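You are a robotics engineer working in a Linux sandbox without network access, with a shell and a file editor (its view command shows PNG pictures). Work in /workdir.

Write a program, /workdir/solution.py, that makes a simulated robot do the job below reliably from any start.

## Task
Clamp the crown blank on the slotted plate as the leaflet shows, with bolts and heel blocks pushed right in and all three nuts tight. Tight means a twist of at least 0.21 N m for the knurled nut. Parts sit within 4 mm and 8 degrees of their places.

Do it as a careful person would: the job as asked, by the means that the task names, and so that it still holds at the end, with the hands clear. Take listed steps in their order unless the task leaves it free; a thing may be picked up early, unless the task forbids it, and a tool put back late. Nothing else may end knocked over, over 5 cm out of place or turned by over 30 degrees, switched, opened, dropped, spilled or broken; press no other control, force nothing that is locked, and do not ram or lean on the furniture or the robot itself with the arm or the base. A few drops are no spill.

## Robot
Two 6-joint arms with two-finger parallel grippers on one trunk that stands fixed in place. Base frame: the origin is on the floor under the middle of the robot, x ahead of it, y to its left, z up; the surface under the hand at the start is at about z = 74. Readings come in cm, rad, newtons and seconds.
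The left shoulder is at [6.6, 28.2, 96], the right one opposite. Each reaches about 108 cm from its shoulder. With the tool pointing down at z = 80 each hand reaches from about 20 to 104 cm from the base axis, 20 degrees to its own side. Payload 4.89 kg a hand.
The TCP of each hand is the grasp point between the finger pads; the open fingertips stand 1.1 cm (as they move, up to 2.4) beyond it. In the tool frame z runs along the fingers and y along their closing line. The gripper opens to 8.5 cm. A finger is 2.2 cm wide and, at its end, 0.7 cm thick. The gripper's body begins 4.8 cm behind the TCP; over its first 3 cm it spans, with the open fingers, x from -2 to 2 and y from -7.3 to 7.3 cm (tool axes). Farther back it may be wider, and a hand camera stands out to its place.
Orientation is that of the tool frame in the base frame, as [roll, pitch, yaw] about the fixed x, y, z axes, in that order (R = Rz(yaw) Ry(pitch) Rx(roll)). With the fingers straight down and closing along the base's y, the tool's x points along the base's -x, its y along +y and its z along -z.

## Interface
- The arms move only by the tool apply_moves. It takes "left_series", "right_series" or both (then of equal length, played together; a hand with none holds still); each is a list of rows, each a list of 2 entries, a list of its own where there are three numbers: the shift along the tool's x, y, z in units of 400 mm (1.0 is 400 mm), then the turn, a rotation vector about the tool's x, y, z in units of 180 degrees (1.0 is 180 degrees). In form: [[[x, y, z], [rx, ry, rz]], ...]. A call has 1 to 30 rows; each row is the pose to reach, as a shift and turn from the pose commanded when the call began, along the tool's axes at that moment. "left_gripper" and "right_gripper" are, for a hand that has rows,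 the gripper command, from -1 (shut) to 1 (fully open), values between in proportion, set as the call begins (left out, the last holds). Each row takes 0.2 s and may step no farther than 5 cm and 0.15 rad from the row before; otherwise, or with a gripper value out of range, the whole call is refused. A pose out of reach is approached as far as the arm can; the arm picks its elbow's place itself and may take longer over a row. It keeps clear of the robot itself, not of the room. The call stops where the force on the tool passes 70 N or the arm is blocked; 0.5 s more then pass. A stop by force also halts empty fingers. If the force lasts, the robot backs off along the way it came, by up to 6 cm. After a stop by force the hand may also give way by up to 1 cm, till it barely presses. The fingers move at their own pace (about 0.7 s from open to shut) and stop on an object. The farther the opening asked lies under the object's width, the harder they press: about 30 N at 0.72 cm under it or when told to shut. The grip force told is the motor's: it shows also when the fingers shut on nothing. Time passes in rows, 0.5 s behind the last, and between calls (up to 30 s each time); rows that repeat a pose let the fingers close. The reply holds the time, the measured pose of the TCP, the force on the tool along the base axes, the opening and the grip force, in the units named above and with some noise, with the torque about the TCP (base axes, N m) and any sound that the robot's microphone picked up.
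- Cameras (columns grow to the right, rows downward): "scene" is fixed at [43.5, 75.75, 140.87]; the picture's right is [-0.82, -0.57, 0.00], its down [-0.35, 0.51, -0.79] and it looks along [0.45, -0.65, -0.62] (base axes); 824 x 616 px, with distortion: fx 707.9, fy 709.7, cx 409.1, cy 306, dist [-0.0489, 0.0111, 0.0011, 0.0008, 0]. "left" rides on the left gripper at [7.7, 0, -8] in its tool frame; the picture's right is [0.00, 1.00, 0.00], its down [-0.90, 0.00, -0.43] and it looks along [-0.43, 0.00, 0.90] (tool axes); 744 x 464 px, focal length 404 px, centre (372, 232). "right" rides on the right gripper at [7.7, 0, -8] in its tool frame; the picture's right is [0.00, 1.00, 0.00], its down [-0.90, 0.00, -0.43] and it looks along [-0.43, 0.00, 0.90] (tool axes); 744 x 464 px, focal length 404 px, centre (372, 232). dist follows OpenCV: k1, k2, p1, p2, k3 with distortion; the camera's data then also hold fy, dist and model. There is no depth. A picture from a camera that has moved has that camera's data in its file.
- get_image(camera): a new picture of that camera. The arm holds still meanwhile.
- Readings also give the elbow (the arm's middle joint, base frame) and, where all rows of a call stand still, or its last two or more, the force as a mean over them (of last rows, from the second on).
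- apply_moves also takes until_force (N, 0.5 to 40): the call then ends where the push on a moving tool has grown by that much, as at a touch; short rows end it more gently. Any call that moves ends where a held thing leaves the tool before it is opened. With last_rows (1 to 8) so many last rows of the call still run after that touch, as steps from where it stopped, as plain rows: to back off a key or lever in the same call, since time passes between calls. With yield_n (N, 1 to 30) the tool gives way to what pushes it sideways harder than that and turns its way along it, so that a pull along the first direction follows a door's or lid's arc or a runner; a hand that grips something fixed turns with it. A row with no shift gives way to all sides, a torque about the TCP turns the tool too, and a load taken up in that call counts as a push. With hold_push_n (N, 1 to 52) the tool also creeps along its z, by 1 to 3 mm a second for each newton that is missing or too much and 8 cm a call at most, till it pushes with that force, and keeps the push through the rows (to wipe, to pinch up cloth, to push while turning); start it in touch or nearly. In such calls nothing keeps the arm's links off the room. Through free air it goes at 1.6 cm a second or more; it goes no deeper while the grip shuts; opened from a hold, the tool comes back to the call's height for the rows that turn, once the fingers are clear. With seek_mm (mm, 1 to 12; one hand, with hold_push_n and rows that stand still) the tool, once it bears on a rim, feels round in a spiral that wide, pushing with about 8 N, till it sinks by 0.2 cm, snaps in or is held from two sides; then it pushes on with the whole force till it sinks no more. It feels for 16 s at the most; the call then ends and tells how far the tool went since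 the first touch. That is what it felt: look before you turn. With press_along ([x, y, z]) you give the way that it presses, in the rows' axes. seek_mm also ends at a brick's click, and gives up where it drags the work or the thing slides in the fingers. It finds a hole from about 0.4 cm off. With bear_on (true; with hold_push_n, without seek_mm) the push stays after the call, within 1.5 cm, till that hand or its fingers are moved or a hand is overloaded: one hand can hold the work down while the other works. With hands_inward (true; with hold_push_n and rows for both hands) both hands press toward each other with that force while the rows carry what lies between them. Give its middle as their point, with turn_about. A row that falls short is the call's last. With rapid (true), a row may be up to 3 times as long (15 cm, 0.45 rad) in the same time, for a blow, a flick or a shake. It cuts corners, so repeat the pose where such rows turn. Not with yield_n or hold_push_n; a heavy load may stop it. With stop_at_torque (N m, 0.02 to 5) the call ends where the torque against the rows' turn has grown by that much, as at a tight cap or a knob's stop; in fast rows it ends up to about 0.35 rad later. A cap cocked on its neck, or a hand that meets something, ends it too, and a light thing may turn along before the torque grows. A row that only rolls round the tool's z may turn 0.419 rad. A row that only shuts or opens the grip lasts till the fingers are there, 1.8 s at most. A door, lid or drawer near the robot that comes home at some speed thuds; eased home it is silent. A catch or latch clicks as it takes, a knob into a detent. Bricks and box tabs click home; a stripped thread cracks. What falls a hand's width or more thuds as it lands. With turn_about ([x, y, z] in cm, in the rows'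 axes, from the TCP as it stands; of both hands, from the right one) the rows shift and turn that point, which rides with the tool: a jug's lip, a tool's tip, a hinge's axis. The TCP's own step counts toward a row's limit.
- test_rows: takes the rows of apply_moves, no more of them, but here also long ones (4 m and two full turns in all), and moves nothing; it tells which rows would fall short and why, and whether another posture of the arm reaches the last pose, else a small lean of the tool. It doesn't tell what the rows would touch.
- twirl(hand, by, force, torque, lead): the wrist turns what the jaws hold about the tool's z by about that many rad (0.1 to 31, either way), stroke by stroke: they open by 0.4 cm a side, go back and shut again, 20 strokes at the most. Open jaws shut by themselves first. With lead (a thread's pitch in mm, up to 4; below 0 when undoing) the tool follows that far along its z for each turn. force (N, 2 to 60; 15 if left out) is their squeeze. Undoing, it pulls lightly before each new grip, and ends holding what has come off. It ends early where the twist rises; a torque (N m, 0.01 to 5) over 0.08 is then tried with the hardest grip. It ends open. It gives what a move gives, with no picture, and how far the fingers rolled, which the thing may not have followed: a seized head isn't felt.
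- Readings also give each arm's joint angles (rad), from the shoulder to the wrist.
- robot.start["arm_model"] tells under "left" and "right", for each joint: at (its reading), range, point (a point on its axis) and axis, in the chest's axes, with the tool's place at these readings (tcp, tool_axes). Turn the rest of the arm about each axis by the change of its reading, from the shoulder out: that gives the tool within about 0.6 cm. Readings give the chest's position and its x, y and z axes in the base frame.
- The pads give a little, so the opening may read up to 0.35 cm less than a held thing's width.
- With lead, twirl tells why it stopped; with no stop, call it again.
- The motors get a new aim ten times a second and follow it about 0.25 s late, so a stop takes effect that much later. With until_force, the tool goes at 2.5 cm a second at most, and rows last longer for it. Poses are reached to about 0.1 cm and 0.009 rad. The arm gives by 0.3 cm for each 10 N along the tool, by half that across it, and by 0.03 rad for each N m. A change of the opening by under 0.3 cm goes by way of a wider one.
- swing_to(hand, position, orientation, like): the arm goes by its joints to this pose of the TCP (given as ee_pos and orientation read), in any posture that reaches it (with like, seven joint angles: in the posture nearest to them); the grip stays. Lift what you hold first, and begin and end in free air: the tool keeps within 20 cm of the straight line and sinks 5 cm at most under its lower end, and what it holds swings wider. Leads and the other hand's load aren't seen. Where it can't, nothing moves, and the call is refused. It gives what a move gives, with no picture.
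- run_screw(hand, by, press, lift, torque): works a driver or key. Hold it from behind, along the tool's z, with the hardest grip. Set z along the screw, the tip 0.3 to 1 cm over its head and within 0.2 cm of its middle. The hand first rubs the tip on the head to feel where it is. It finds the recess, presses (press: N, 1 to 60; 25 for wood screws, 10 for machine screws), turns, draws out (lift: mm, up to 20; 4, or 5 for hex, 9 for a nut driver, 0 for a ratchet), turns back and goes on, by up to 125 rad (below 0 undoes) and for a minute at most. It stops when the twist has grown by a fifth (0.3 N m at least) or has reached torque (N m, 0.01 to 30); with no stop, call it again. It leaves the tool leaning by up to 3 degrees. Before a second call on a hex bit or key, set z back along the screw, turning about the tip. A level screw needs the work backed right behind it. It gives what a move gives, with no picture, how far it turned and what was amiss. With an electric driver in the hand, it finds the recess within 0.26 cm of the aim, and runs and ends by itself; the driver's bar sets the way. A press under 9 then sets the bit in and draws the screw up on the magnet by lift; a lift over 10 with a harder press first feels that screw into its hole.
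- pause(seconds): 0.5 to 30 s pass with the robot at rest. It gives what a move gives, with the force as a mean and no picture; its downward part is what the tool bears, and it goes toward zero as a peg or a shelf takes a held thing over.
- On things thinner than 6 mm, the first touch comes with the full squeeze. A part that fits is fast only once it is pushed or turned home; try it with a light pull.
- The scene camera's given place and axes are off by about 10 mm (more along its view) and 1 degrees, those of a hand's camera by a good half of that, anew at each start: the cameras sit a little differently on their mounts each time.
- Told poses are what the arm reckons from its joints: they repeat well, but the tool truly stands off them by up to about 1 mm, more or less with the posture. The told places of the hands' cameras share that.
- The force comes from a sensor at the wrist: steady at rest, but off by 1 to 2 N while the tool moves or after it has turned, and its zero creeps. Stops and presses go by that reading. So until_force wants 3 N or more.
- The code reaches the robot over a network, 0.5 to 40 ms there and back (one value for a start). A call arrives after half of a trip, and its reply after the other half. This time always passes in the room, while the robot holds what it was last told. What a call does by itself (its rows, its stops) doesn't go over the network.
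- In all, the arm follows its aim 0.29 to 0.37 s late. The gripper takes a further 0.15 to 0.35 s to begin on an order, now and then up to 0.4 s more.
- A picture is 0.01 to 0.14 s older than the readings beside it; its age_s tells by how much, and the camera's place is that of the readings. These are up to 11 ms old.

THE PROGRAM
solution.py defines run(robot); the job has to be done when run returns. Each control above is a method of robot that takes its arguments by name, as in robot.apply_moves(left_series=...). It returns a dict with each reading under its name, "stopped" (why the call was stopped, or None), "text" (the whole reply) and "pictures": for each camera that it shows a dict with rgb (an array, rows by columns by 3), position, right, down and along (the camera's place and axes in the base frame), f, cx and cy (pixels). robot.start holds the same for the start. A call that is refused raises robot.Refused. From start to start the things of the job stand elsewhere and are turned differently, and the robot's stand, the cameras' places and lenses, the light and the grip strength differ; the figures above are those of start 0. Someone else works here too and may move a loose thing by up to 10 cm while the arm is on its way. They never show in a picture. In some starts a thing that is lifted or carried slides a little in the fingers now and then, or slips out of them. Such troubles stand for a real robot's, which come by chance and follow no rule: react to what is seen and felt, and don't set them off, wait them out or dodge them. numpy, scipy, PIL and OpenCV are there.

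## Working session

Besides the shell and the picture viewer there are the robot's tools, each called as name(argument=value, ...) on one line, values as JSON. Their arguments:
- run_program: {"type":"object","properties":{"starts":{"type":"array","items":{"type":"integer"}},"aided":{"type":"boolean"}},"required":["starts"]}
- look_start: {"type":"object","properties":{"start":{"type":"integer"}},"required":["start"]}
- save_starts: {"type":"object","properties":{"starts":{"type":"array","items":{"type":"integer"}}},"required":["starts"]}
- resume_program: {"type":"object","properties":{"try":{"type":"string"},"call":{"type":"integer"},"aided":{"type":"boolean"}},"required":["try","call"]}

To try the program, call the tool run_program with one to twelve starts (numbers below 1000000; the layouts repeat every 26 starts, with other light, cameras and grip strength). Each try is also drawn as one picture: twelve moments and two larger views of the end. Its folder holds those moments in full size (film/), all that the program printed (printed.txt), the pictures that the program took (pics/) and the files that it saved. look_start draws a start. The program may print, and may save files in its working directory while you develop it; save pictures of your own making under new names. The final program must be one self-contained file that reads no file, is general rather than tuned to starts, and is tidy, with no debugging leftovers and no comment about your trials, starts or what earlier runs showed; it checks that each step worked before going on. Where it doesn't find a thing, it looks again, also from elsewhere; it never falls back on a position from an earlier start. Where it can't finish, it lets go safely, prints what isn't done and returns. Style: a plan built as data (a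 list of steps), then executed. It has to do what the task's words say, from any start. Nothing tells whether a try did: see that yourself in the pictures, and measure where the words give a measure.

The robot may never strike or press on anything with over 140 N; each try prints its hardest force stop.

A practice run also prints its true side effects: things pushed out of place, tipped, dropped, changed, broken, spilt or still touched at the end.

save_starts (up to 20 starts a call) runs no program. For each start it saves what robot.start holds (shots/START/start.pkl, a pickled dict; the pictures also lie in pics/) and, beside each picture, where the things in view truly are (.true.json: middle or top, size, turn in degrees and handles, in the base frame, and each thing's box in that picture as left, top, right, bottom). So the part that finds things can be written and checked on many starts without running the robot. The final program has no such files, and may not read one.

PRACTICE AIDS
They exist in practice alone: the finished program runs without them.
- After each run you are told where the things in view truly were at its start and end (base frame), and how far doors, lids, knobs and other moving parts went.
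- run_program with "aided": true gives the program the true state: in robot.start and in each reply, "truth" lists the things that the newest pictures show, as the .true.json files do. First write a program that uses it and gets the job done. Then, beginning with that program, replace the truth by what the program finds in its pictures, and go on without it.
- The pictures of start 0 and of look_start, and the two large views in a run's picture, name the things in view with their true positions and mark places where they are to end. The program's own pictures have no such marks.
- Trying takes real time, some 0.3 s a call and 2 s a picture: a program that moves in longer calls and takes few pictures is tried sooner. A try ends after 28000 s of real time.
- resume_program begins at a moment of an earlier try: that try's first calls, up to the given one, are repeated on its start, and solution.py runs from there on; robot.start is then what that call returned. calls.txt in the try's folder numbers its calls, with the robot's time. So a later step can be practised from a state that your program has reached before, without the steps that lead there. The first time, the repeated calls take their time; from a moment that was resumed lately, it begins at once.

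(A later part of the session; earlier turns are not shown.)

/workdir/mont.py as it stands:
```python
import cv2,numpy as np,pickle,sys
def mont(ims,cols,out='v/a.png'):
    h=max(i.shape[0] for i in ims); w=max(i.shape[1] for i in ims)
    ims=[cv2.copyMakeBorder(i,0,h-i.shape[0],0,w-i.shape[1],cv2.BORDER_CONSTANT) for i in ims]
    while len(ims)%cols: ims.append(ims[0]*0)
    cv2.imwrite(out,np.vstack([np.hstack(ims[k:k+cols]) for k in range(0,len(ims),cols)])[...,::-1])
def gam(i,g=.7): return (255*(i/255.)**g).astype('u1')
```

View /workdir/v/a.png

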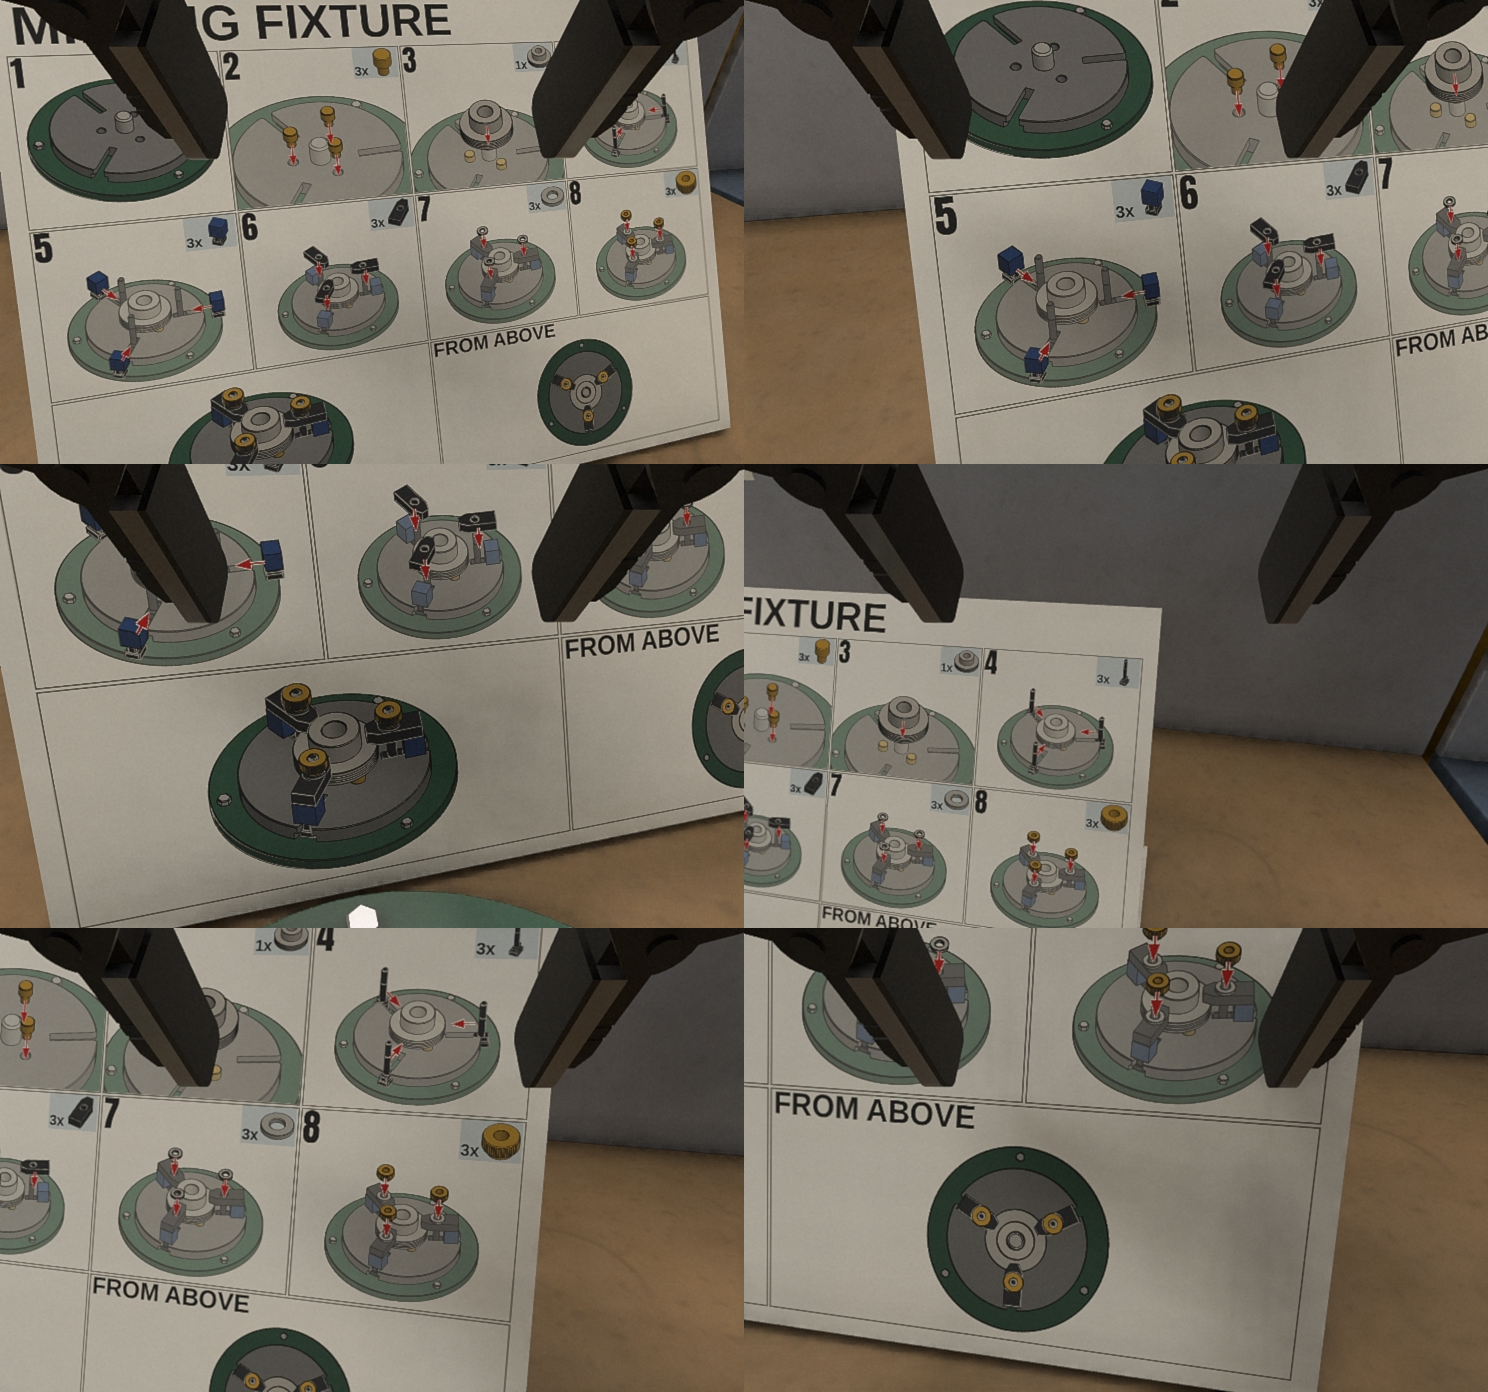

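View /workdir/v/b.png

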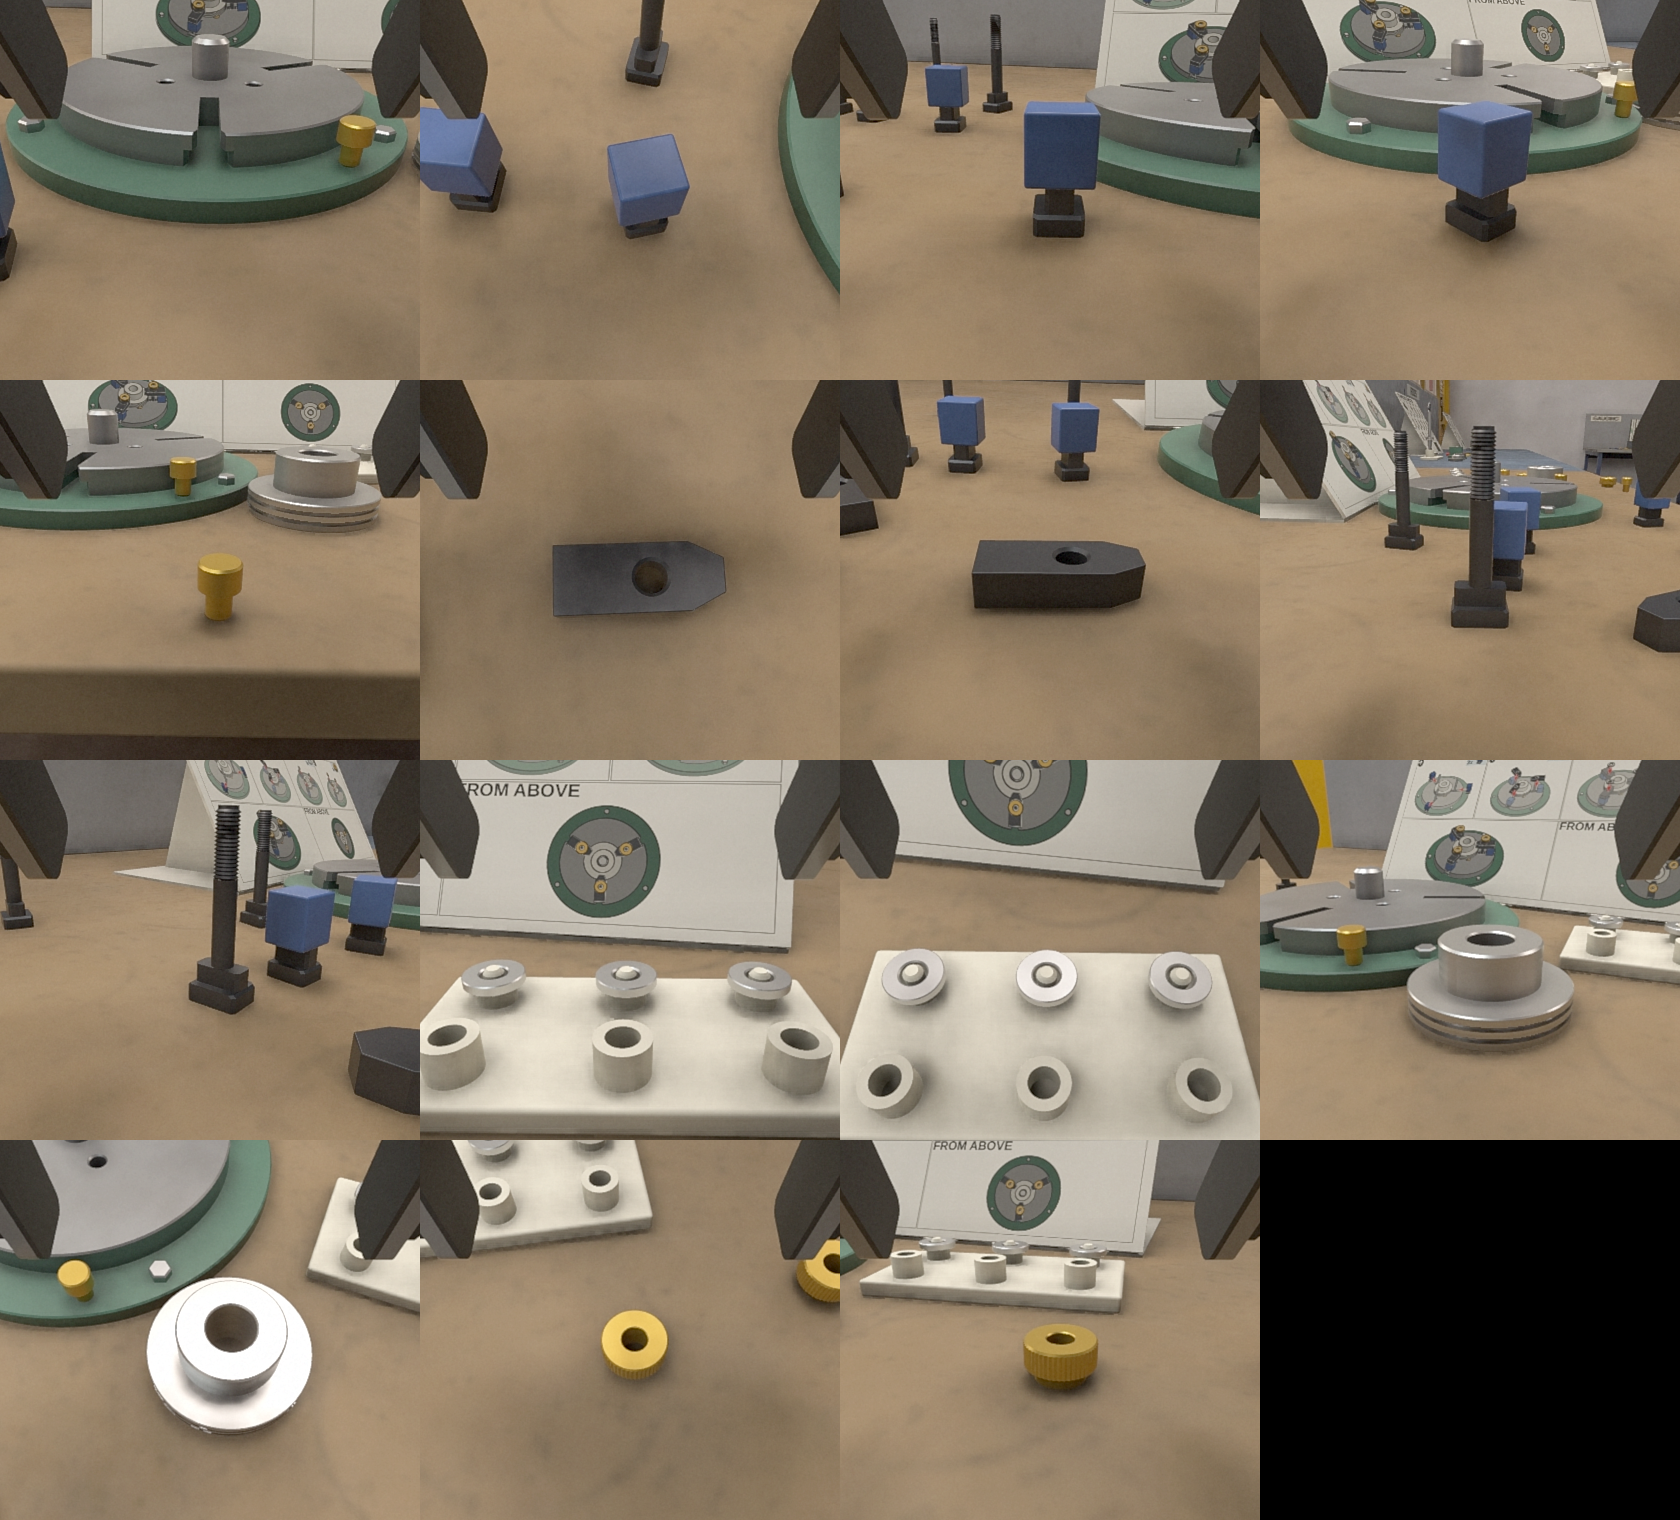

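```bash
cd /workdir; cut -c1-130 runs/007_start0/out.txt | head -14; sed -n 8,22p runs/007_start0/calls.txt; python3 -c "
from mont import *
L=pickle.load(open('runs/007_start0/log.pkl','rb'))
for l in L[3:12]: print(l[2]['last']['left_joint angles'],l[2]['last']['text'].split('\n')[0][:200],[x for x in l[2]['last']['text'].split('\n') if 'allow' in x or ':' not in x or 'row' in x])
print([(i,[t['centre'] for t in l[2]['truth'] if 'blank' in t['name']]) for i,l in enumerate(L)])
print(set(t['name'] for l in L for t in l[2]['truth']))
L=pickle.load(open('runs/005_start0/log.pkl','rb'))
print(L[1][2]['last']['text'])
"
```

```text
leaf25 left t 6.6 p [99.62  3.66 98.24] err [-0.03  0.01  0.05] rerr [0.0015 0.0012 0.0008] F [-1.1  0.2  0.3] T [-0.05 -0.12  0.0
leaf19 left t 8.3 p [104.47  12.82  94.73] err [0.01 0.02 0.02] rerr [ 0.0012 -0.0008  0.0008] F [-0.8  0.2  0.7] T [-0.05 -0.07  
leaf18 left t 10.0 p [101.83   8.05  87.41] err [ 0.   -0.01  0.04] rerr [-0.0011  0.0018 -0.0009] F [-0.6 -0.1  0.2] T [-0.02 -0.
plate28 left t 13.4 p [84.86  8.47 95.23] err [-0.03 -0.03  0.  ] rerr [0.0006 0.     0.0016] F [0.3 0.1 0.4] T [-0.02  0.03  0.  
plate28 left t 16.1 p [85.93  6.68 95.26] err [-0.02  0.    0.03] rerr [ 0.0029 -0.001  -0.0006] F [ 0.3 -0.2  0.9] T [0.02 0.01 0
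plate60 left t 17.6 p [86.67  5.73 98.2 ] err [ -6.81   8.45 -26.06] rerr [-0.0018 -0.0059 -0.9368] F [ 0.4 -1.   0.6] T [0.15 0.0
plate60 left t 19.2 p [86.73  5.73 98.23] err [-11.49   3.71 -26.03] rerr [ 6.0000e-04 -8.6000e-03 -1.4434e+00] F [ 0.  -1.1  1.4]
plate28 left t 21.9 p [89.88 13.76 79.84] err [0. 0. 0.] rerr [0. 0. 0.] F [-2.   1.5  3.8] T [-0.18  0.1  -0.13] gap 8.57 0.4 sto
plate28 left t 23.8 p [84.86  7.86 94.94] err [-0.03 -0.64 -0.29] rerr [ 0.0316 -0.0089  0.0037] F [ 0.8  0.  -0.2] T [0.03 0.12 0
plate28 left t 26.5 p [85.92  9.73 95.02] err [-0.03 -0.59 -0.21] rerr [ 0.0348 -0.0082  0.0033] F [ 0.6  0.8 -1.5] T [-0.09  0.1 
plate28 left t 29.1 p [87.98  9.78 95.02] err [-0.07 -0.54 -0.21] rerr [ 0.0319 -0.0108  0.0019] F [ 0.6  1.4 -1.7] T [-0.18  0.12
plate60 left t 30.7 p [88.7  10.06 97.3 ] err [ -9.52  -4.92 -26.96] rerr [ 0.0293 -0.0209  0.4845] F [ 1.4  2.2 -2. ] T [-0.26  0
slot17 left t 36.3 p [72.    8.84 81.46] err [0.32 0.34 0.01] rerr [-0.0304  0.0175  0.0059] F [-0.8 -0.4  0.2] T [ 0.02 -0.11  0.
heel17 left t 40.2 p [86.17 28.42 82.49] err [ 0.29  0.42 -0.85] rerr [-0.0297  0.0189  0.0079] F [ 0.5 -0.1  0. ] T [ 0.01  0.07 
8 10.0 s get_image
9 11.9 s apply_moves
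10 13.4 s apply_moves
11 13.4 s get_image
12 16.1 s apply_moves
13 16.1 s get_image
14 17.6 s apply_moves
15 17.6 s get_image
16 19.2 s apply_moves
17 19.2 s get_image
18 21.9 s apply_moves
19 21.9 s get_image
20 23.8 s apply_moves
21 23.8 s get_image
22 26.5 s apply_moves
[0.244, 0.986, 0.0, 0.586, 1.573, 1.571, 0.248] time_s: 13.4 ["left joints allow a turn about the tool's z of: [3.316, -2.793]"]
[0.264, 1.068, 0.0, 0.426, 1.496, 1.574, 1.311] time_s: 16.1 ["left joints allow a turn about the tool's z of: [4.363, -1.745]"]
[0.271, 1.227, 0.0, 0.033, 1.264, 1.569, 1.426] time_s: 17.6 ['left hand out of reach, approached as far as the arm can: row 1 (row 1: joint 3 at its end (1 is at the shoulder); short by 0.7 cm and 0.017 rad)', "left joints allow a turn about the tool's z of: [4.363, -1.571]"]
[0.269, 1.232, 0.0, 0.021, 1.26, 1.567, 1.443] time_s: 19.2 ['left hand out of reach, approached as far as the arm can: row 1 (row 1: joint 3 at its end (1 is at the shoulder); short by 1.6 cm and 0.122 rad)', "left joints allow a turn about the tool's z of: [4.363, -1.571]"]
[0.141, 1.131, 0.0, 0.716, 1.881, 1.456, 0.11] time_s: 21.9 ["left joints allow a turn about the tool's z of: [3.142, -2.793]", 'stopped in row 11 (left hand): the force on the tool passed its limit at 97 N (the readings are from after the stop); the commanded pose is now the measured one']
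[0.262, 1.002, 0.0, 0.564, 1.566, 1.604, 0.264] time_s: 23.8 ["left joints allow a turn about the tool's z of: [3.316, -2.793]"]
[0.237, 1.014, 0.0, 0.538, 1.552, 1.607, -0.806] time_s: 26.5 ["left joints allow a turn about the tool's z of: [2.094, -3.84]"]
[0.23, 1.117, 0.0, 0.339, 1.457, 1.606, -1.861] time_s: 29.1 ["left joints allow a turn about the tool's z of: [1.047, -4.887]"]
[0.227, 1.223, 0.0, 0.063, 1.292, 1.606, -1.908] time_s: 30.7 ['left hand out of reach, approached as far as the arm can: row 1 (row 1: joint 3 at its end (1 is at the shoulder); short by 2.0 cm and 0.035 rad)', "left joints allow a turn about the tool's z of: [1.047, -4.887]"]
[(0, [[79.1, -5.6, 75.9]]), (1, [[79.1, -5.6, 75.9]]), (2, [[79.1, -5.6, 75.9]]), (3, [[79.1, -5.6, 75.9]]), (4, [[79.1, -5.6, 75.9]]), (5, [[79.1, -5.6, 75.9]]), (6, [[79.1, -5.6, 75.9]]), (7, [[79.1, -5.6, 75.9]]), (8, [[79.1, -5.6, 75.9]]), (9, [[79.1, -5.6, 75.9]]), (10, [[79.1, -5.6, 75.9]]), (11, [[79.1, -5.6, 75.9]]), (12, [[80.3, -6.2, 75.9]]), (13, [[80.3, -6.2, 75.9]]), (14, [[80.3, -6.2, 75.9]]), (15, [[80.3, -6.2, 75.9]]), (16, [[80.3, -6.2, 75.9]]), (17, [[80.3, -6.2, 75.9]]), (18, [[80.3, -6.2, 75.9]]), (19, [[80.3, -6.2, 75.9]]), (20, [[80.3, -6.2, 75.9]]), (21, [[80.3, -6.2, 75.9]]), (22, [[80.3, -6.2, 75.9]]), (23, [[80.3, -6.2, 75.9]]), (24, [[80.3, -6.2, 75.9]]), (25, [[80.3, -6.2, 75.9]]), (26, [[80.3, -6.2, 75.9]]), (27, [[80.3, -6.2, 75.9]]), (28, [[80.3, -6.2, 75.9]]), (29, [[80.3, -6.2, 75.9]]), (30, [[80.3, -6.2, 75.9]]), (31, [[80.3, -6.2, 75.9]]), (32, [[80.3, -6.2, 75.9]]), (33, [[80.3, -6.2, 75.9]]), (34, [[80.3, -6.2, 75.9]]), (35, [[80.3, -6.2, 75.9]])]
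{'strap clamp', 'heel block', 'tee bolt', 'clamp washer', 'crown blank', 'rest button'}
time_s: 7.7
left_ee_pos: [95.61, 0.41, 108.19]
left_orientation: [-3.137, 0.599, 3.14]
left_ft_force: [-0.6, 0.1, 0.3]
left_wrist_torque: [-0.03, -0.06, 0.04]
left_finger_gap: 8.53
left_finger_force: 0.2
left_joint angles: [0.344, 1.192, 0.0, 0.094, 1.859, 1.758, 0.286]
left_elbow: [42.9, 28.01, 111.72]
left hand out of reach, approached as far as the arm can: row 3 (row 3: joint 3 at its end (1 is at the shoulder); short by 3.5 cm and 0.0 rad)
right_ee_pos: [50.03, -47.96, 104.98]
right_orientation: [-3.141, 0.002, -3.14]
right_ft_force: [1.1, 0.6, -0.1]
right_wrist_torque: [-0.09, 0.15, 0.0]
right_finger_gap: 8.53
right_finger_force: 0.1
right_joint angles: [-0.442, -0.138, 0.0, 1.939, 1.801, 1.571, -0.442]
right_elbow: [1.0, -38.9, 138.11]
left joints allow a turn about the tool's z of: [3.316, -2.618]
chest position: [0.01, 0.01, 96.01]
chest axes: [[1.0, 0.0, 0.0], [0.0, 1.0, 0.0], [0.0, 0.0, 1.0]]
```

```bash
cd /workdir; python3 -c "
from mont import *
L=pickle.load(open('runs/007_start0/log.pkl','rb'))
def c(i,x,y,w=140,h=140,g=.55,s=4):
    im=gam(L[i][2]['pictures'][L[i][1]]['rgb'][::-1,::-1],g); x+=160;y+=40
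    return cv2.resize(im[y-h//2:y+h//2,x-w//2:x+w//2],None,fx=s,fy=s,interpolation=cv2.INTER_CUBIC)
mont([c(12,208,103),c(13,228,190) if 0 else c(14,222,170),c(15,222,170),c(16,220,205,94,94,s=6),c(19,220,190),c(20,222,195),c(20,228,90,94,94,s=6),c(35,220,218,94,94,s=6),c(18,245,195)],3)
"
```

```text
(no output)
```

View /workdir/v/a.png

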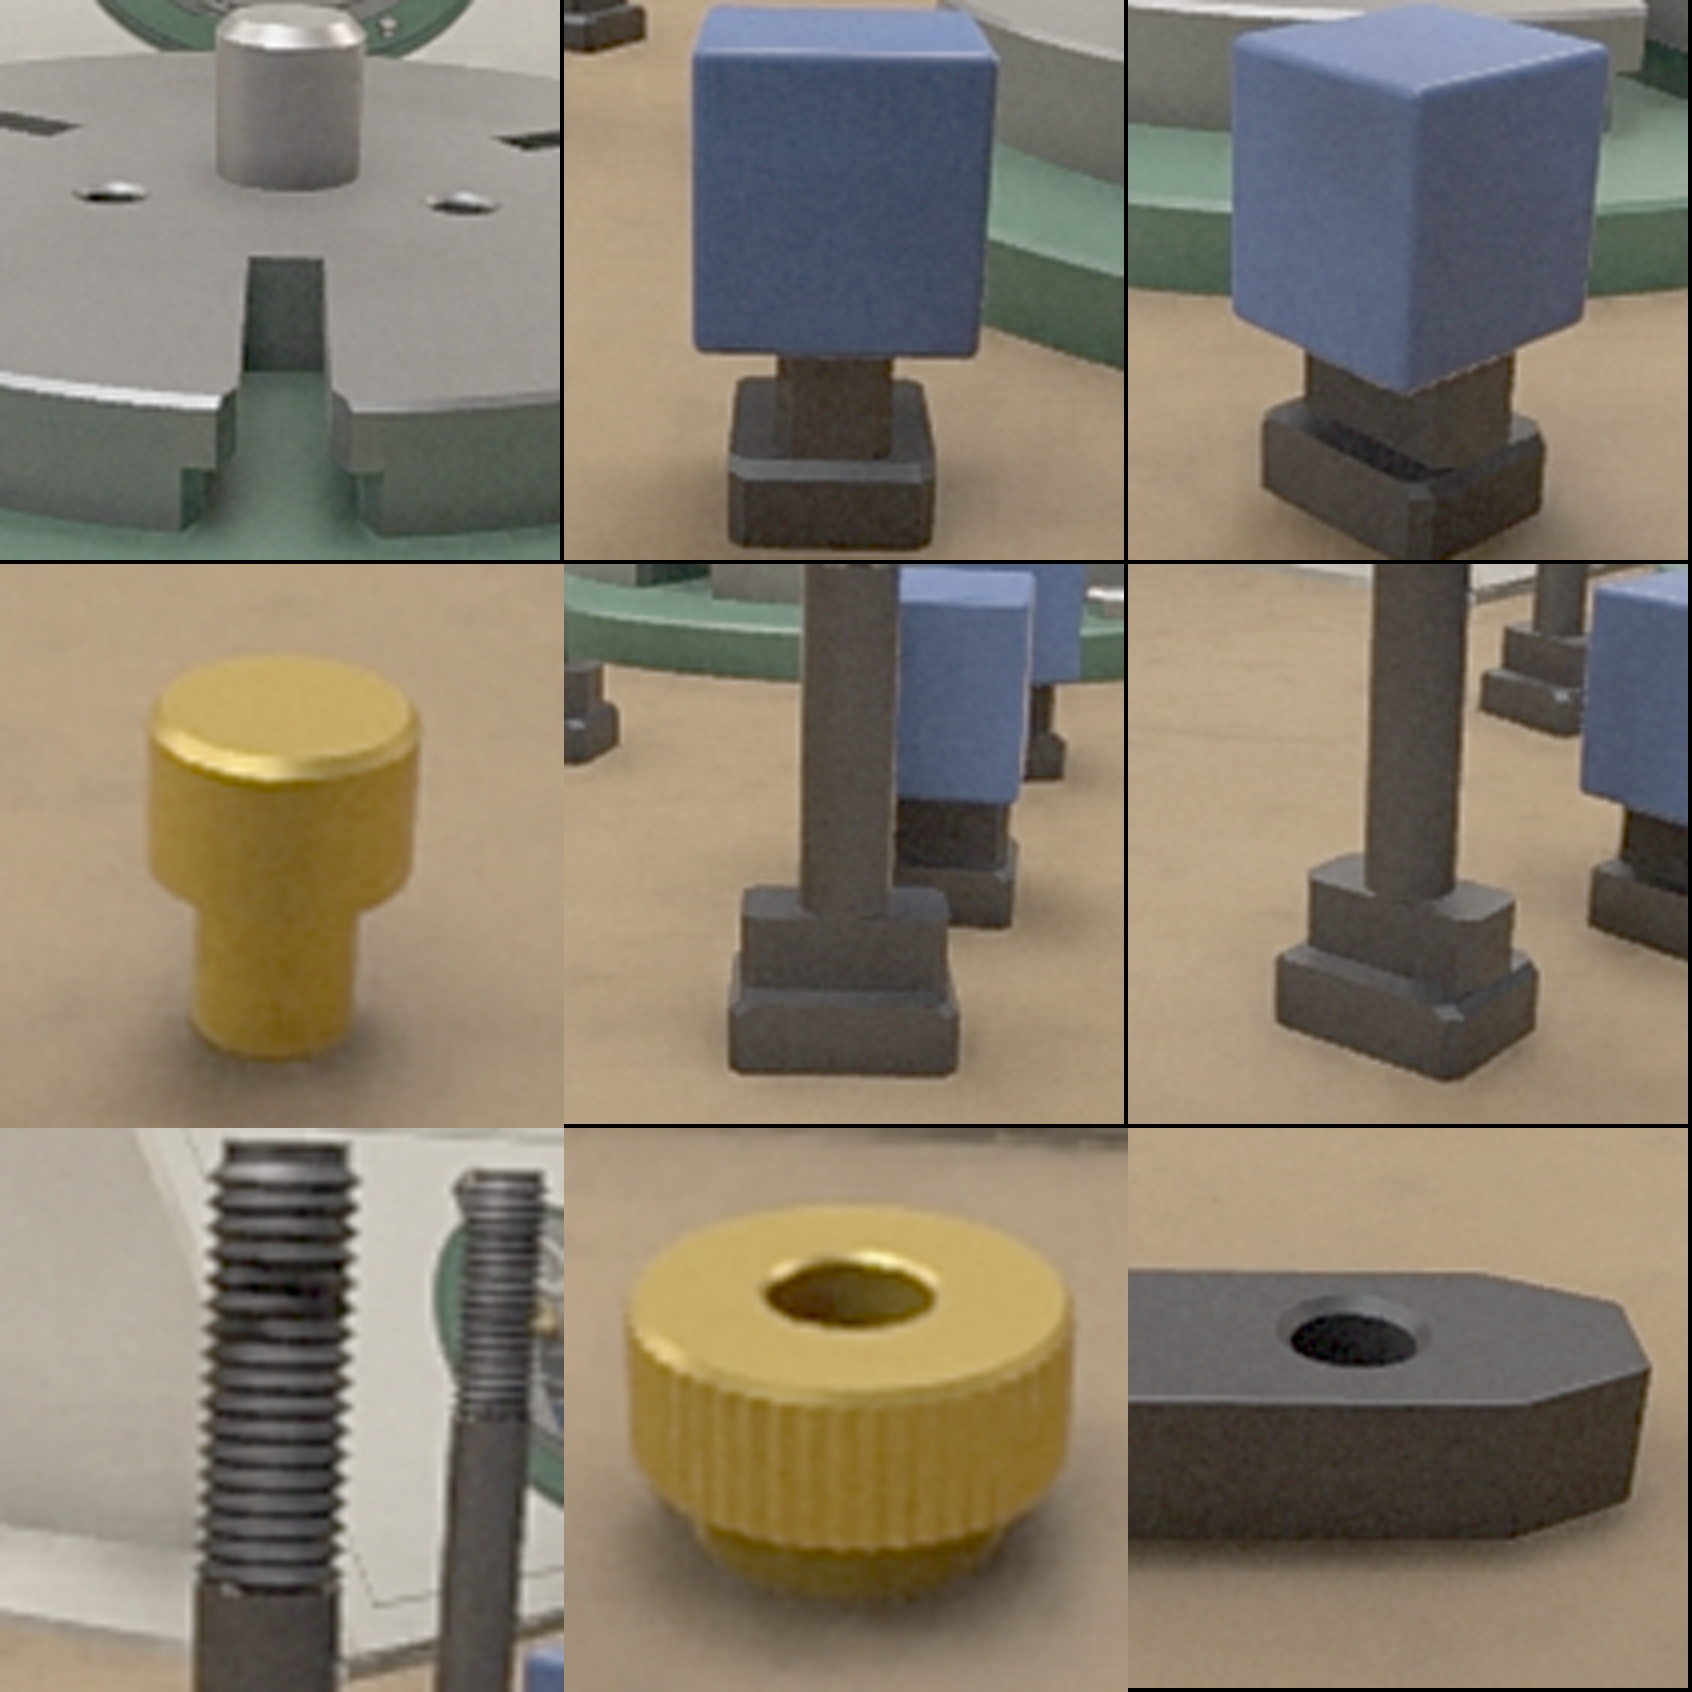

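```bash
cd /workdir; python3 -c "
import pickle,numpy as np
from scipy.spatial.transform import Rotation as Rot
np.set_printoptions(suppress=True,precision=4)
L=pickle.load(open('runs/007_start0/log.pkl','rb'))
def f(r,c,k):
    R=Rot.from_euler('xyz',r[k+'_orientation']).as_matrix(); C=np.array([c['right'],c['down'],c['along']]).T
    N=np.array([[0,1,0],[-.9026,0,-.4305],[-.4305,0,.9026]]).T
    return np.r_[R.T@(c['position']-r[k+'_ee_pos']),Rot.from_matrix(R.T@C@N.T).as_rotvec()]
for k in ('left','right'):
  A=np.array([f(l[2]['last'],l[2]['pictures'][k],k) for l in L if l[1]==k]); print(A.mean(0),A.std(0)); print(A[:6]); print(A[-6:])
  S=[pickle.load(open(f'shots/{i}/start.pkl','rb')) for i in range(26)]
  A=np.array([f(s,s['pictures'][k],k) for s in S]); print(A[0],A.mean(0),A.std(0))
"
```

```text
[ 7.7314 -0.0375 -8.1257 -0.0001  0.0007  0.0007] [0.0676 0.0473 0.0299 0.001  0.0008 0.0005]
[[ 7.7142 -0.0412 -8.1641  0.0008  0.      0.0012]
 [ 7.6787 -0.0574 -8.1666  0.0013  0.0016  0.0011]
 [ 7.7107 -0.0718 -8.1615  0.0008  0.0004  0.0007]
 [ 7.7701 -0.0528 -8.12   -0.0001 -0.0002  0.0004]
 [ 7.7717  0.0832 -8.1233  0.0005 -0.0009  0.0004]
 [ 7.7528  0.0674 -8.155  -0.0014 -0.0001  0.002 ]]
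[[ 7.798  -0.0346 -8.102  -0.0011  0.0017  0.0006]
 [ 7.7982 -0.035  -8.112  -0.0011  0.0017  0.0006]
 [ 7.7982 -0.035  -8.112  -0.0011  0.0017  0.0005]
 [ 7.7982 -0.035  -8.112  -0.0011  0.0017  0.0006]
 [ 7.7982 -0.035  -8.112  -0.0011  0.0017  0.0005]
 [ 7.7982 -0.035  -8.112  -0.0011  0.0017  0.0006]]
[ 7.7901 -0.0347 -8.1201  0.0002  0.0001  0.001 ] [ 7.6949  0.029  -8.1069  0.0001  0.0004  0.0001] [0.0732 0.0729 0.0238 0.001  0.0012 0.001 ]
[ 7.5987 -0.1189 -8.0635  0.0004  0.0008  0.0011] [0.0172 0.0171 0.0294 0.0009 0.0006 0.0003]
[[ 7.577  -0.1221 -8.0345  0.0006 -0.0007  0.0006]
 [ 7.5829 -0.1078 -8.0524  0.0014  0.0007  0.0014]
 [ 7.596  -0.1219 -8.0493  0.001   0.0006  0.0015]
 [ 7.5985 -0.0883 -8.0281  0.0013  0.0008  0.0014]
 [ 7.6261 -0.1251 -8.0757 -0.0006  0.0006  0.0011]
 [ 7.5898 -0.1424 -8.0523  0.0011  0.0006  0.0008]]
[[ 7.5985 -0.0883 -8.0281  0.0013  0.0008  0.0014]
 [ 7.6261 -0.1251 -8.0757 -0.0006  0.0006  0.0011]
 [ 7.5898 -0.1424 -8.0523  0.0011  0.0006  0.0008]
 [ 7.631  -0.1427 -8.1201 -0.0011  0.0018  0.0005]
 [ 7.5936 -0.0992 -8.1054 -0.0007  0.0016  0.0012]
 [ 7.5929 -0.1206 -8.0535  0.0006  0.0009  0.0011]]
[ 7.5639 -0.1112 -8.1251 -0.0007  0.0017  0.0015] [ 7.7184 -0.0032 -8.0997  0.      0.0004  0.0004] [0.0922 0.093  0.0174 0.001  0.001  0.0011]
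```

```bash
cd /workdir; mkdir -p src; cat > src/a_geometry.py <<'E'
import itertools
from dataclasses import dataclass, field

import cv2
import numpy as np
from scipy.spatial import ConvexHull
from scipy.spatial.transform import Rotation

# ------------------------------------------------------------------ geometry
# Lengths are in cm, angles in rad, poses are 4 x 4 matrices.

PI = np.pi
rad = np.radians
UP = np.array([0.0, 0.0, 1.0])


def norm(v):
    return np.linalg.norm(v, axis=-1)


def unit(v):
    v = np.asarray(v, float)
    return v / np.maximum(norm(v), 1e-9)[..., None]


def wrap(angle, period=2 * PI):
    return (angle + period / 2) % period - period / 2


def pose(position=(0, 0, 0), rotvec=(0, 0, 0)):
    T = np.eye(4)
    T[:3, :3] = cv2.Rodrigues(np.array(rotvec, float))[0]
    T[:3, 3] = position
    return T


def about_z(angle):
    return pose(rotvec=(0, 0, angle))


def inverse(T):
    inv = np.eye(4)
    inv[:3, :3] = T[:3, :3].T
    inv[:3, 3] = -T[:3, :3].T @ T[:3, 3]
    return inv


def apply(T, points):
    return np.asarray(points, float) @ T[:3, :3].T + T[:3, 3]


def shifted(T, by):
    T = T.copy()
    T[:3, 3] += by
    return T


def turned(T, rotvec, centre):
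    """T turned about a point; both are given in the frame that T is given in."""
    return pose(centre, rotvec) @ shifted(T, -np.asarray(centre))


def rotvec_of(T):
    return Rotation.from_matrix(T[:3, :3]).as_rotvec()


def yaw_of(T):
    return np.arctan2(T[1, 0], T[0, 0])


def lean_of(T):
    return np.arccos(np.clip(T[2, 2], -1, 1))


def apart(A, B):
    """Distance and angle between two poses."""
    return norm(A[:3, 3] - B[:3, 3]), norm(rotvec_of(inverse(A) @ B))


def between(A, B, share):
    T = A @ pose(rotvec=share * rotvec_of(inverse(A) @ B))
    T[:3, 3] = A[:3, 3] + share * (B[:3, 3] - A[:3, 3])
    return T


def circle(radius, count, at=(0, 0)):
    angle = 2 * PI * np.arange(count) / count
    return np.c_[np.cos(angle), np.sin(angle)] * radius + at


def oblong(length, width, bevel=0.0):
    """Corners of a rectangle, anticlockwise, cut off by a bevel."""
    x, y = length / 2, width / 2
    half = [(x, y - bevel), (x - bevel, y), (bevel - x, y), (-x, y - bevel)] if bevel else [(x, y), (-x, y)]
    return np.r_[half, np.negative(half)]


def at_height(outline, z):
    return np.c_[outline, np.full(len(outline), z)]


E
cat > src/b_shapes.py <<'E'
# -------------------------------------------------------------------- shapes

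class Shape:
    """A union of convex solids, with points along the edges that a camera can see."""

    def __init__(self, spacing=0.12):
        self.spacing = spacing
        self.corners = []
        self.planes = []
        self.barrels = []
        self.points = np.zeros((0, 3))
        self.tangents = np.zeros((0, 3))

    def steps(self, length):
        count = max(1, int(length / self.spacing + 0.37))
        return (np.arange(count)[:, None] + 0.5) / count

    def line(self, a, b):
        a, b = np.array(a, float), np.array(b, float)
        share = self.steps(norm(b - a))
        self.points = np.r_[self.points, a + share * (b - a)]
        self.tangents = np.r_[self.tangents, np.tile(unit(b - a), (len(share), 1))]
        return self

    def ring(self, radius, z, at=(0, 0), arc=(0, 2 * PI)):
        angle = arc[0] + (arc[1] - arc[0]) * self.steps((arc[1] - arc[0]) * min(radius, np.sqrt(radius)))
        outward = np.c_[np.cos(angle), np.sin(angle), 0 * angle]
        self.points = np.r_[self.points, radius * outward + [*at, z]]
        self.tangents = np.r_[self.tangents, np.cross(UP, outward)]
        return self

    def solid(self, corners):
        self.corners.append(np.array(corners, float))
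        self.planes.append(np.unique(ConvexHull(corners).equations.round(6), axis=0))
        return self

    def prism(self, outline, z0, z1):
        low, high = at_height(outline, z0), at_height(outline, z1)
        for i in range(len(low)):
            self.line(low[i - 1], low[i]).line(high[i - 1], high[i]).line(low[i], high[i])
        return self.solid(np.r_[low, high])

    def barrel(self, radius, z0, z1, bevel=0.0, at=(0, 0)):
        self.barrels.append((radius, z0, z1 - bevel, np.array(at, float)))
        rims = [(radius, z0), (radius, z1 - bevel)] + [(radius - bevel, z1)] * bool(bevel)
        for r, z in rims:
            self.ring(r, z, at)
        sides = 4 * int(4 + radius)
        return self.solid(np.vstack([at_height(circle(r, sides, at), z) for r, z in rims]))

    @property
    def hull(self):
        return np.vstack(self.corners)

    @property
    def middle(self):
        return (self.hull.min(0) + self.hull.max(0)) / 2

    def edges(self, eye):
        """Edge points and their tangents, with the flanks of the barrels as seen from eye."""
        points, tangents = [self.points], [self.tangents]
        for radius, z0, z1, at in self.barrels:
            toward = eye[:2] - at
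            spread = np.arccos(min(1.0, radius / max(norm(toward), 1e-9)))
            z = z0 + (z1 - z0) * self.steps(z1 - z0)
            for angle in np.arctan2(toward[1], toward[0]) + np.array([-spread, spread]):
                points.append(z * UP + [*(at + radius * np.array([np.cos(angle), np.sin(angle)])), 0])
                tangents.append(np.tile(UP, (len(z), 1)))
        return np.vstack(points), np.vstack(tangents)

    def hides(self, eye, points, grow=-0.02, reach=1.0):
        """Which of the sight lines from eye to the points (times reach) pass through the shape."""
        hidden = np.zeros(len(points), bool)
        rays = (points - eye).astype(np.float32)
        for planes in self.planes:
            slope = planes[:, :3].astype(np.float32) @ rays.T + 1e-12
            share = (grow - planes[:, :3] @ eye - planes[:, 3]).astype(np.float32)[:, None] / slope
            enter = np.where(slope < 0, share, 0).max(0)
            leave = np.where(slope > 0, share, reach).min(0)
            hidden |= enter < np.minimum(leave, reach)
        return hidden

    def distance(self, points):
        """A lower bound of the distance from the shape; below zero inside it."""
        return np.min([(planes[:, :3] @ points.T + planes[:, 3:]).max(0) for planes in self.planes], 0)


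E
cat > geo.py <<'E'
# dev: fit shape dimensions + camera mount
exec(open('src/a_geometry.py').read()+open('src/b_shapes.py').read())
import pickle
from mont import *
np.set_printoptions(suppress=True,precision=3,linewidth=170)
class V:
    def __init__(s,l):
        s.side=l[1]; c=l[2]['pictures'][l[1]]; r=l[2]['last']; s.r=r; s.truth=l[2].get('truth'); s.tag=l[0]
        s.rgb=c['rgb']; s.im=cv2.GaussianBlur(c['rgb'].astype('f4'),(0,0),.6); s.f=c['f']; s.c=np.array([c['cx'],c['cy']])-.5
        s.told=np.eye(4); s.told[:3,:3]=Rotation.from_matrix(np.array([c['right'],c['down'],c['along']]).T).as_matrix(); s.told[:3,3]=c['position']
        s.tool=pose(r[s.side+'_ee_pos'],Rotation.from_euler('xyz',r[s.side+'_orientation']).as_rotvec()); s.gap=r[s.side+'_finger_gap']
    def proj(s,P): return P[:,:2]/P[:,2:]*s.f+s.c
MOUNT=np.eye(4); MOUNT[:3,:3]=Rotation.from_matrix(np.array([[0,1,0],[-.9026,0,-.4305],[-.4305,0,.9026]]).T).as_matrix(); MOUNT[:3,3]=[7.7,0,-8.1]
def fingers(gap):
    S=Shape()
    for s in (1,-1):
        g=gap/2
        S.solid([[x,s*y,z] for x in(-1.25,1.25) for y in (g-.1,g+1.5) for z in (-3,2.5 if gap<8 else 1.4)])
        S.solid([[x,s*y,z] for x in(-2,2) for y in (g-.3,g+4) for z in (-7,-1)])
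    return S
def match(v,S,T,reach,occ=(),crowd=1.2):
    "T: object->camera"
    eye=inverse(T)[:3,3]; P,D=S.edges(eye); Pc=apply(T,P)
    uv=v.proj(Pc); t=unit(v.proj(apply(T,P+.01*D))-uv); n=t[:,::-1]*[1,-1]
    ok=(Pc[:,2]>1)&(uv>reach+2).all(1)&(uv<np.array(v.im.shape[1::-1])-reach-3).all(1)
    ok[ok]=~S.hides(eye,P[ok])
    for S2,T2 in occ:
        I=inverse(T2); ok[ok]=~S2.hides(I[:3,3],apply(I,Pc[ok]),.1)
    i=np.flatnonzero(ok)
    if not len(i): return i,np.zeros((0,2)),np.zeros((0,2)),np.zeros(0)
    uv,t,n=uv[i],t[i],n[i]
    s=np.arange(-reach-1,reach+1.01,.5)
    pr=0
    for k in (-1,0,1):
        m=(uv[:,None]+n[:,None]*s[:,None]+k*t[:,None]).astype('f4'); pr=pr+cv2.remap(v.im,m,None,cv2.INTER_CUBIC)/3
    g=norm(pr[:,2:]-pr[:,:-2]); s=s[1:-1]
    pk=(g[:,1:-1]>=g[:,:-2])&(g[:,1:-1]>=g[:,2:])
    sc=g[:,1:-1]*pk*np.exp(-.5*(s[1:-1]/reach/.7)**2); j=sc.argmax(1)+1; a=np.arange(len(i))
    g0,g1,g2=g[a,j-1],g[a,j],g[a,j+1]; d=s[j]+.25*(g0-g2)/np.minimum(g0-2*g1+g2,-1e-6)
    w=np.clip((g1-4)/10,0,1)*(sc.max(1)>0); k=w>0
    return i[k],(uv+n*d[:,None])[k],n[k],w[k]
def draw(v,S,T,box=None,sc=4,m=None,g=.7):
    eye=inverse(T)[:3,3]; P,D=S.edges(eye); P=P[~S.hides(eye,P)]; uv=v.proj(apply(T,P))
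    if box is None:
        c=(uv.min(0)+uv.max(0))/2; h=(uv.max(0)-uv.min(0)).max()/2+8; box=(c[0]-h,c[1]-h,c[0]+h,c[1]+h); sc=400/(2*h) if sc==4 else sc/(2*h)
    M=np.array([[-sc,0,sc*box[2]],[0,-sc,sc*box[3]]]); im=cv2.warpAffine(gam(v.rgb,g),M,(int(round((box[2]-box[0])*sc)),int(round((box[3]-box[1])*sc))),flags=cv2.INTER_CUBIC)
    for p in uv@M[:,:2].T+M[:,2]:
        if abs(p).max()<5000: cv2.circle(im,(int(p[0]*8),int(p[1]*8)),6,(255,0,0),-1,cv2.LINE_AA,3)
    return im
def plate(Rb=13.4,hb=1.2,Rp=10.5,hp=3.2,rp=1.2,zp=6.1,cp=.25,rh=.62,Rh=3.1,r0=4.6,w=.6,wm=.9,lm=.5,wl=1.25,hl=.9):
    S=Shape(.15).barrel(Rb,0,hb).barrel(rp,hp,zp,cp)
    for k in range(3):
        Z=about_z(k*2*PI/3); a=np.arcsin(wm/Rp)
        S.ring(Rp,hp-.04,arc=(k*2*PI/3+a,(k+1)*2*PI/3-a)); a=np.arcsin(wl/Rp)
        S.ring(Rp,hb,arc=(k*2*PI/3+a,(k+1)*2*PI/3-a))
        S.ring(rh,hp,apply(Z,[-Rh,0,0])[:2])
        S.line(*apply(Z,[[r0,-w,hp],[r0,w,hp]]))
        for s in (1,-1):
            S.line(*apply(Z,[[r0,s*w,hp],[Rp-lm,s*w,hp]])).line(*apply(Z,[[Rp-lm,s*w,hp],[np.sqrt(Rp**2-wm**2),s*wm,hp]]))
    S.solid(np.r_[at_height(circle(Rp,48),hb),at_height(circle(Rp,48),hp-.04)])
    return S
def bundle(obs,x,build,free,prior={},reaches=(8,5,3,2,2),verbose=True):
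    """x: dict name->array/float. obs: list of (view,shapekey,posefn(x,view)->obj2cam). build(key,x)->Shape"""
    keys=[(k,i) for k in free for i in (range(len(x[k])) if np.ndim(x[k]) else [None])]
    def add(x,d):
        x={k:np.array(v,float) if np.ndim(v) else v for k,v in x.items()}
        for (k,i),e in zip(keys,d):
            if i is None: x[k]+=e
            else: x[k][i]+=e
        return x
    x0=x; tot=np.zeros(len(keys)); sig=np.array([(prior.get(k,1.) if i is None else np.broadcast_to(prior.get(k,1.),len(x[k]))[i]) for k,i in keys])
    for reach in reaches:
        Sh={k:build(k,x) for k in set(o[1] for o in obs)}
        M=[match(v,Sh[k],f(x,v),reach,[(fingers(v.gap),inverse(MOUNT@pose(x[v.side][:3],x[v.side][3:])))] if k!='finger' else ()) for v,k,f in obs]
        def res(x):
            Sh={k:build(k,x) for k in set(o[1] for o in obs)}; out=[]
            for (v,k,f),(i,q,n,w) in zip(obs,M):
                T=f(x,v); P=Sh[k].edges(inverse(T)[:3,3])[0]; v.f=x.get('f',v.f)
                out.append(((v.proj(apply(T,P[np.minimum(i,len(P)-1)]))-q)*n).sum(1))
            return out
        rs=res(x); r=np.concatenate(rs); J=np.array([(np.concatenate(res(add(x,np.eye(len(keys))[j]*1e-6)))-r)/1e-6 for j in range(len(keys))]).T
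        w0=np.concatenate([m[3] for m in M]); d=np.zeros(len(keys))
        for it in range(8):
            w=w0/(1+((r+J@d)/(reach/5*(2 if it<3 else 1)))**2)
            H=J.T@(J*w[:,None])+np.diag(1/sig**2); d=-np.linalg.solve(H,J.T@(w*r)+tot/sig**2)
        x=add(x,d); tot+=d; rs=res(x)
    if verbose:
        print('med',np.array([np.median(abs(a)) if len(a) else -1 for a in rs]),'all',np.median(abs(np.concatenate(rs))).round(3))
        print({k:np.round(x[k],4).tolist() for k in free})
    return x
def camT(x,v,mode='told'):
    return (v.told if mode=='told' else v.tool@MOUNT)@pose(x[v.side][:3],x[v.side][3:])
def place(name,mode='told'):
    return lambda x,v: inverse(camT(x,v,mode))@pose(x[name][:3],(0,0,x[name][3]))
import inspect,functools
def defaults(fn): return {fn.__name__+'.'+k:p.default for k,p in inspect.signature(fn).parameters.items()}
@functools.lru_cache(200)
def _b(fn,a): return fn(*a)
def builder(*fns):
    d={f.__name__:f for f in fns}
    return lambda k,x:_b(d[k],tuple(x[n] for n in defaults(d[k])))
E
cat > t2.py <<'E'
from geo import *
L=[V(l) for l in pickle.load(open('runs/007_start0/log.pkl','rb'))]
L5=[V(l) for l in pickle.load(open('runs/005_start0/log.pkl','rb'))[:-1]]
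vs=L[3:13]+[L[15],L[16],L5[3],L5[5],L5[6],L5[7]]
x=dict(left=np.zeros(6),P=np.array([87,8.5,74,PI]),**defaults(plate)); B=builder(plate)
mont([draw(v,plate(),place('P')(x,v),(0,0,744,464),1.) for v in (vs[0],vs[2],vs[7],vs[9])],2)
E
python3 t2.py
```

```text
(no output)
```

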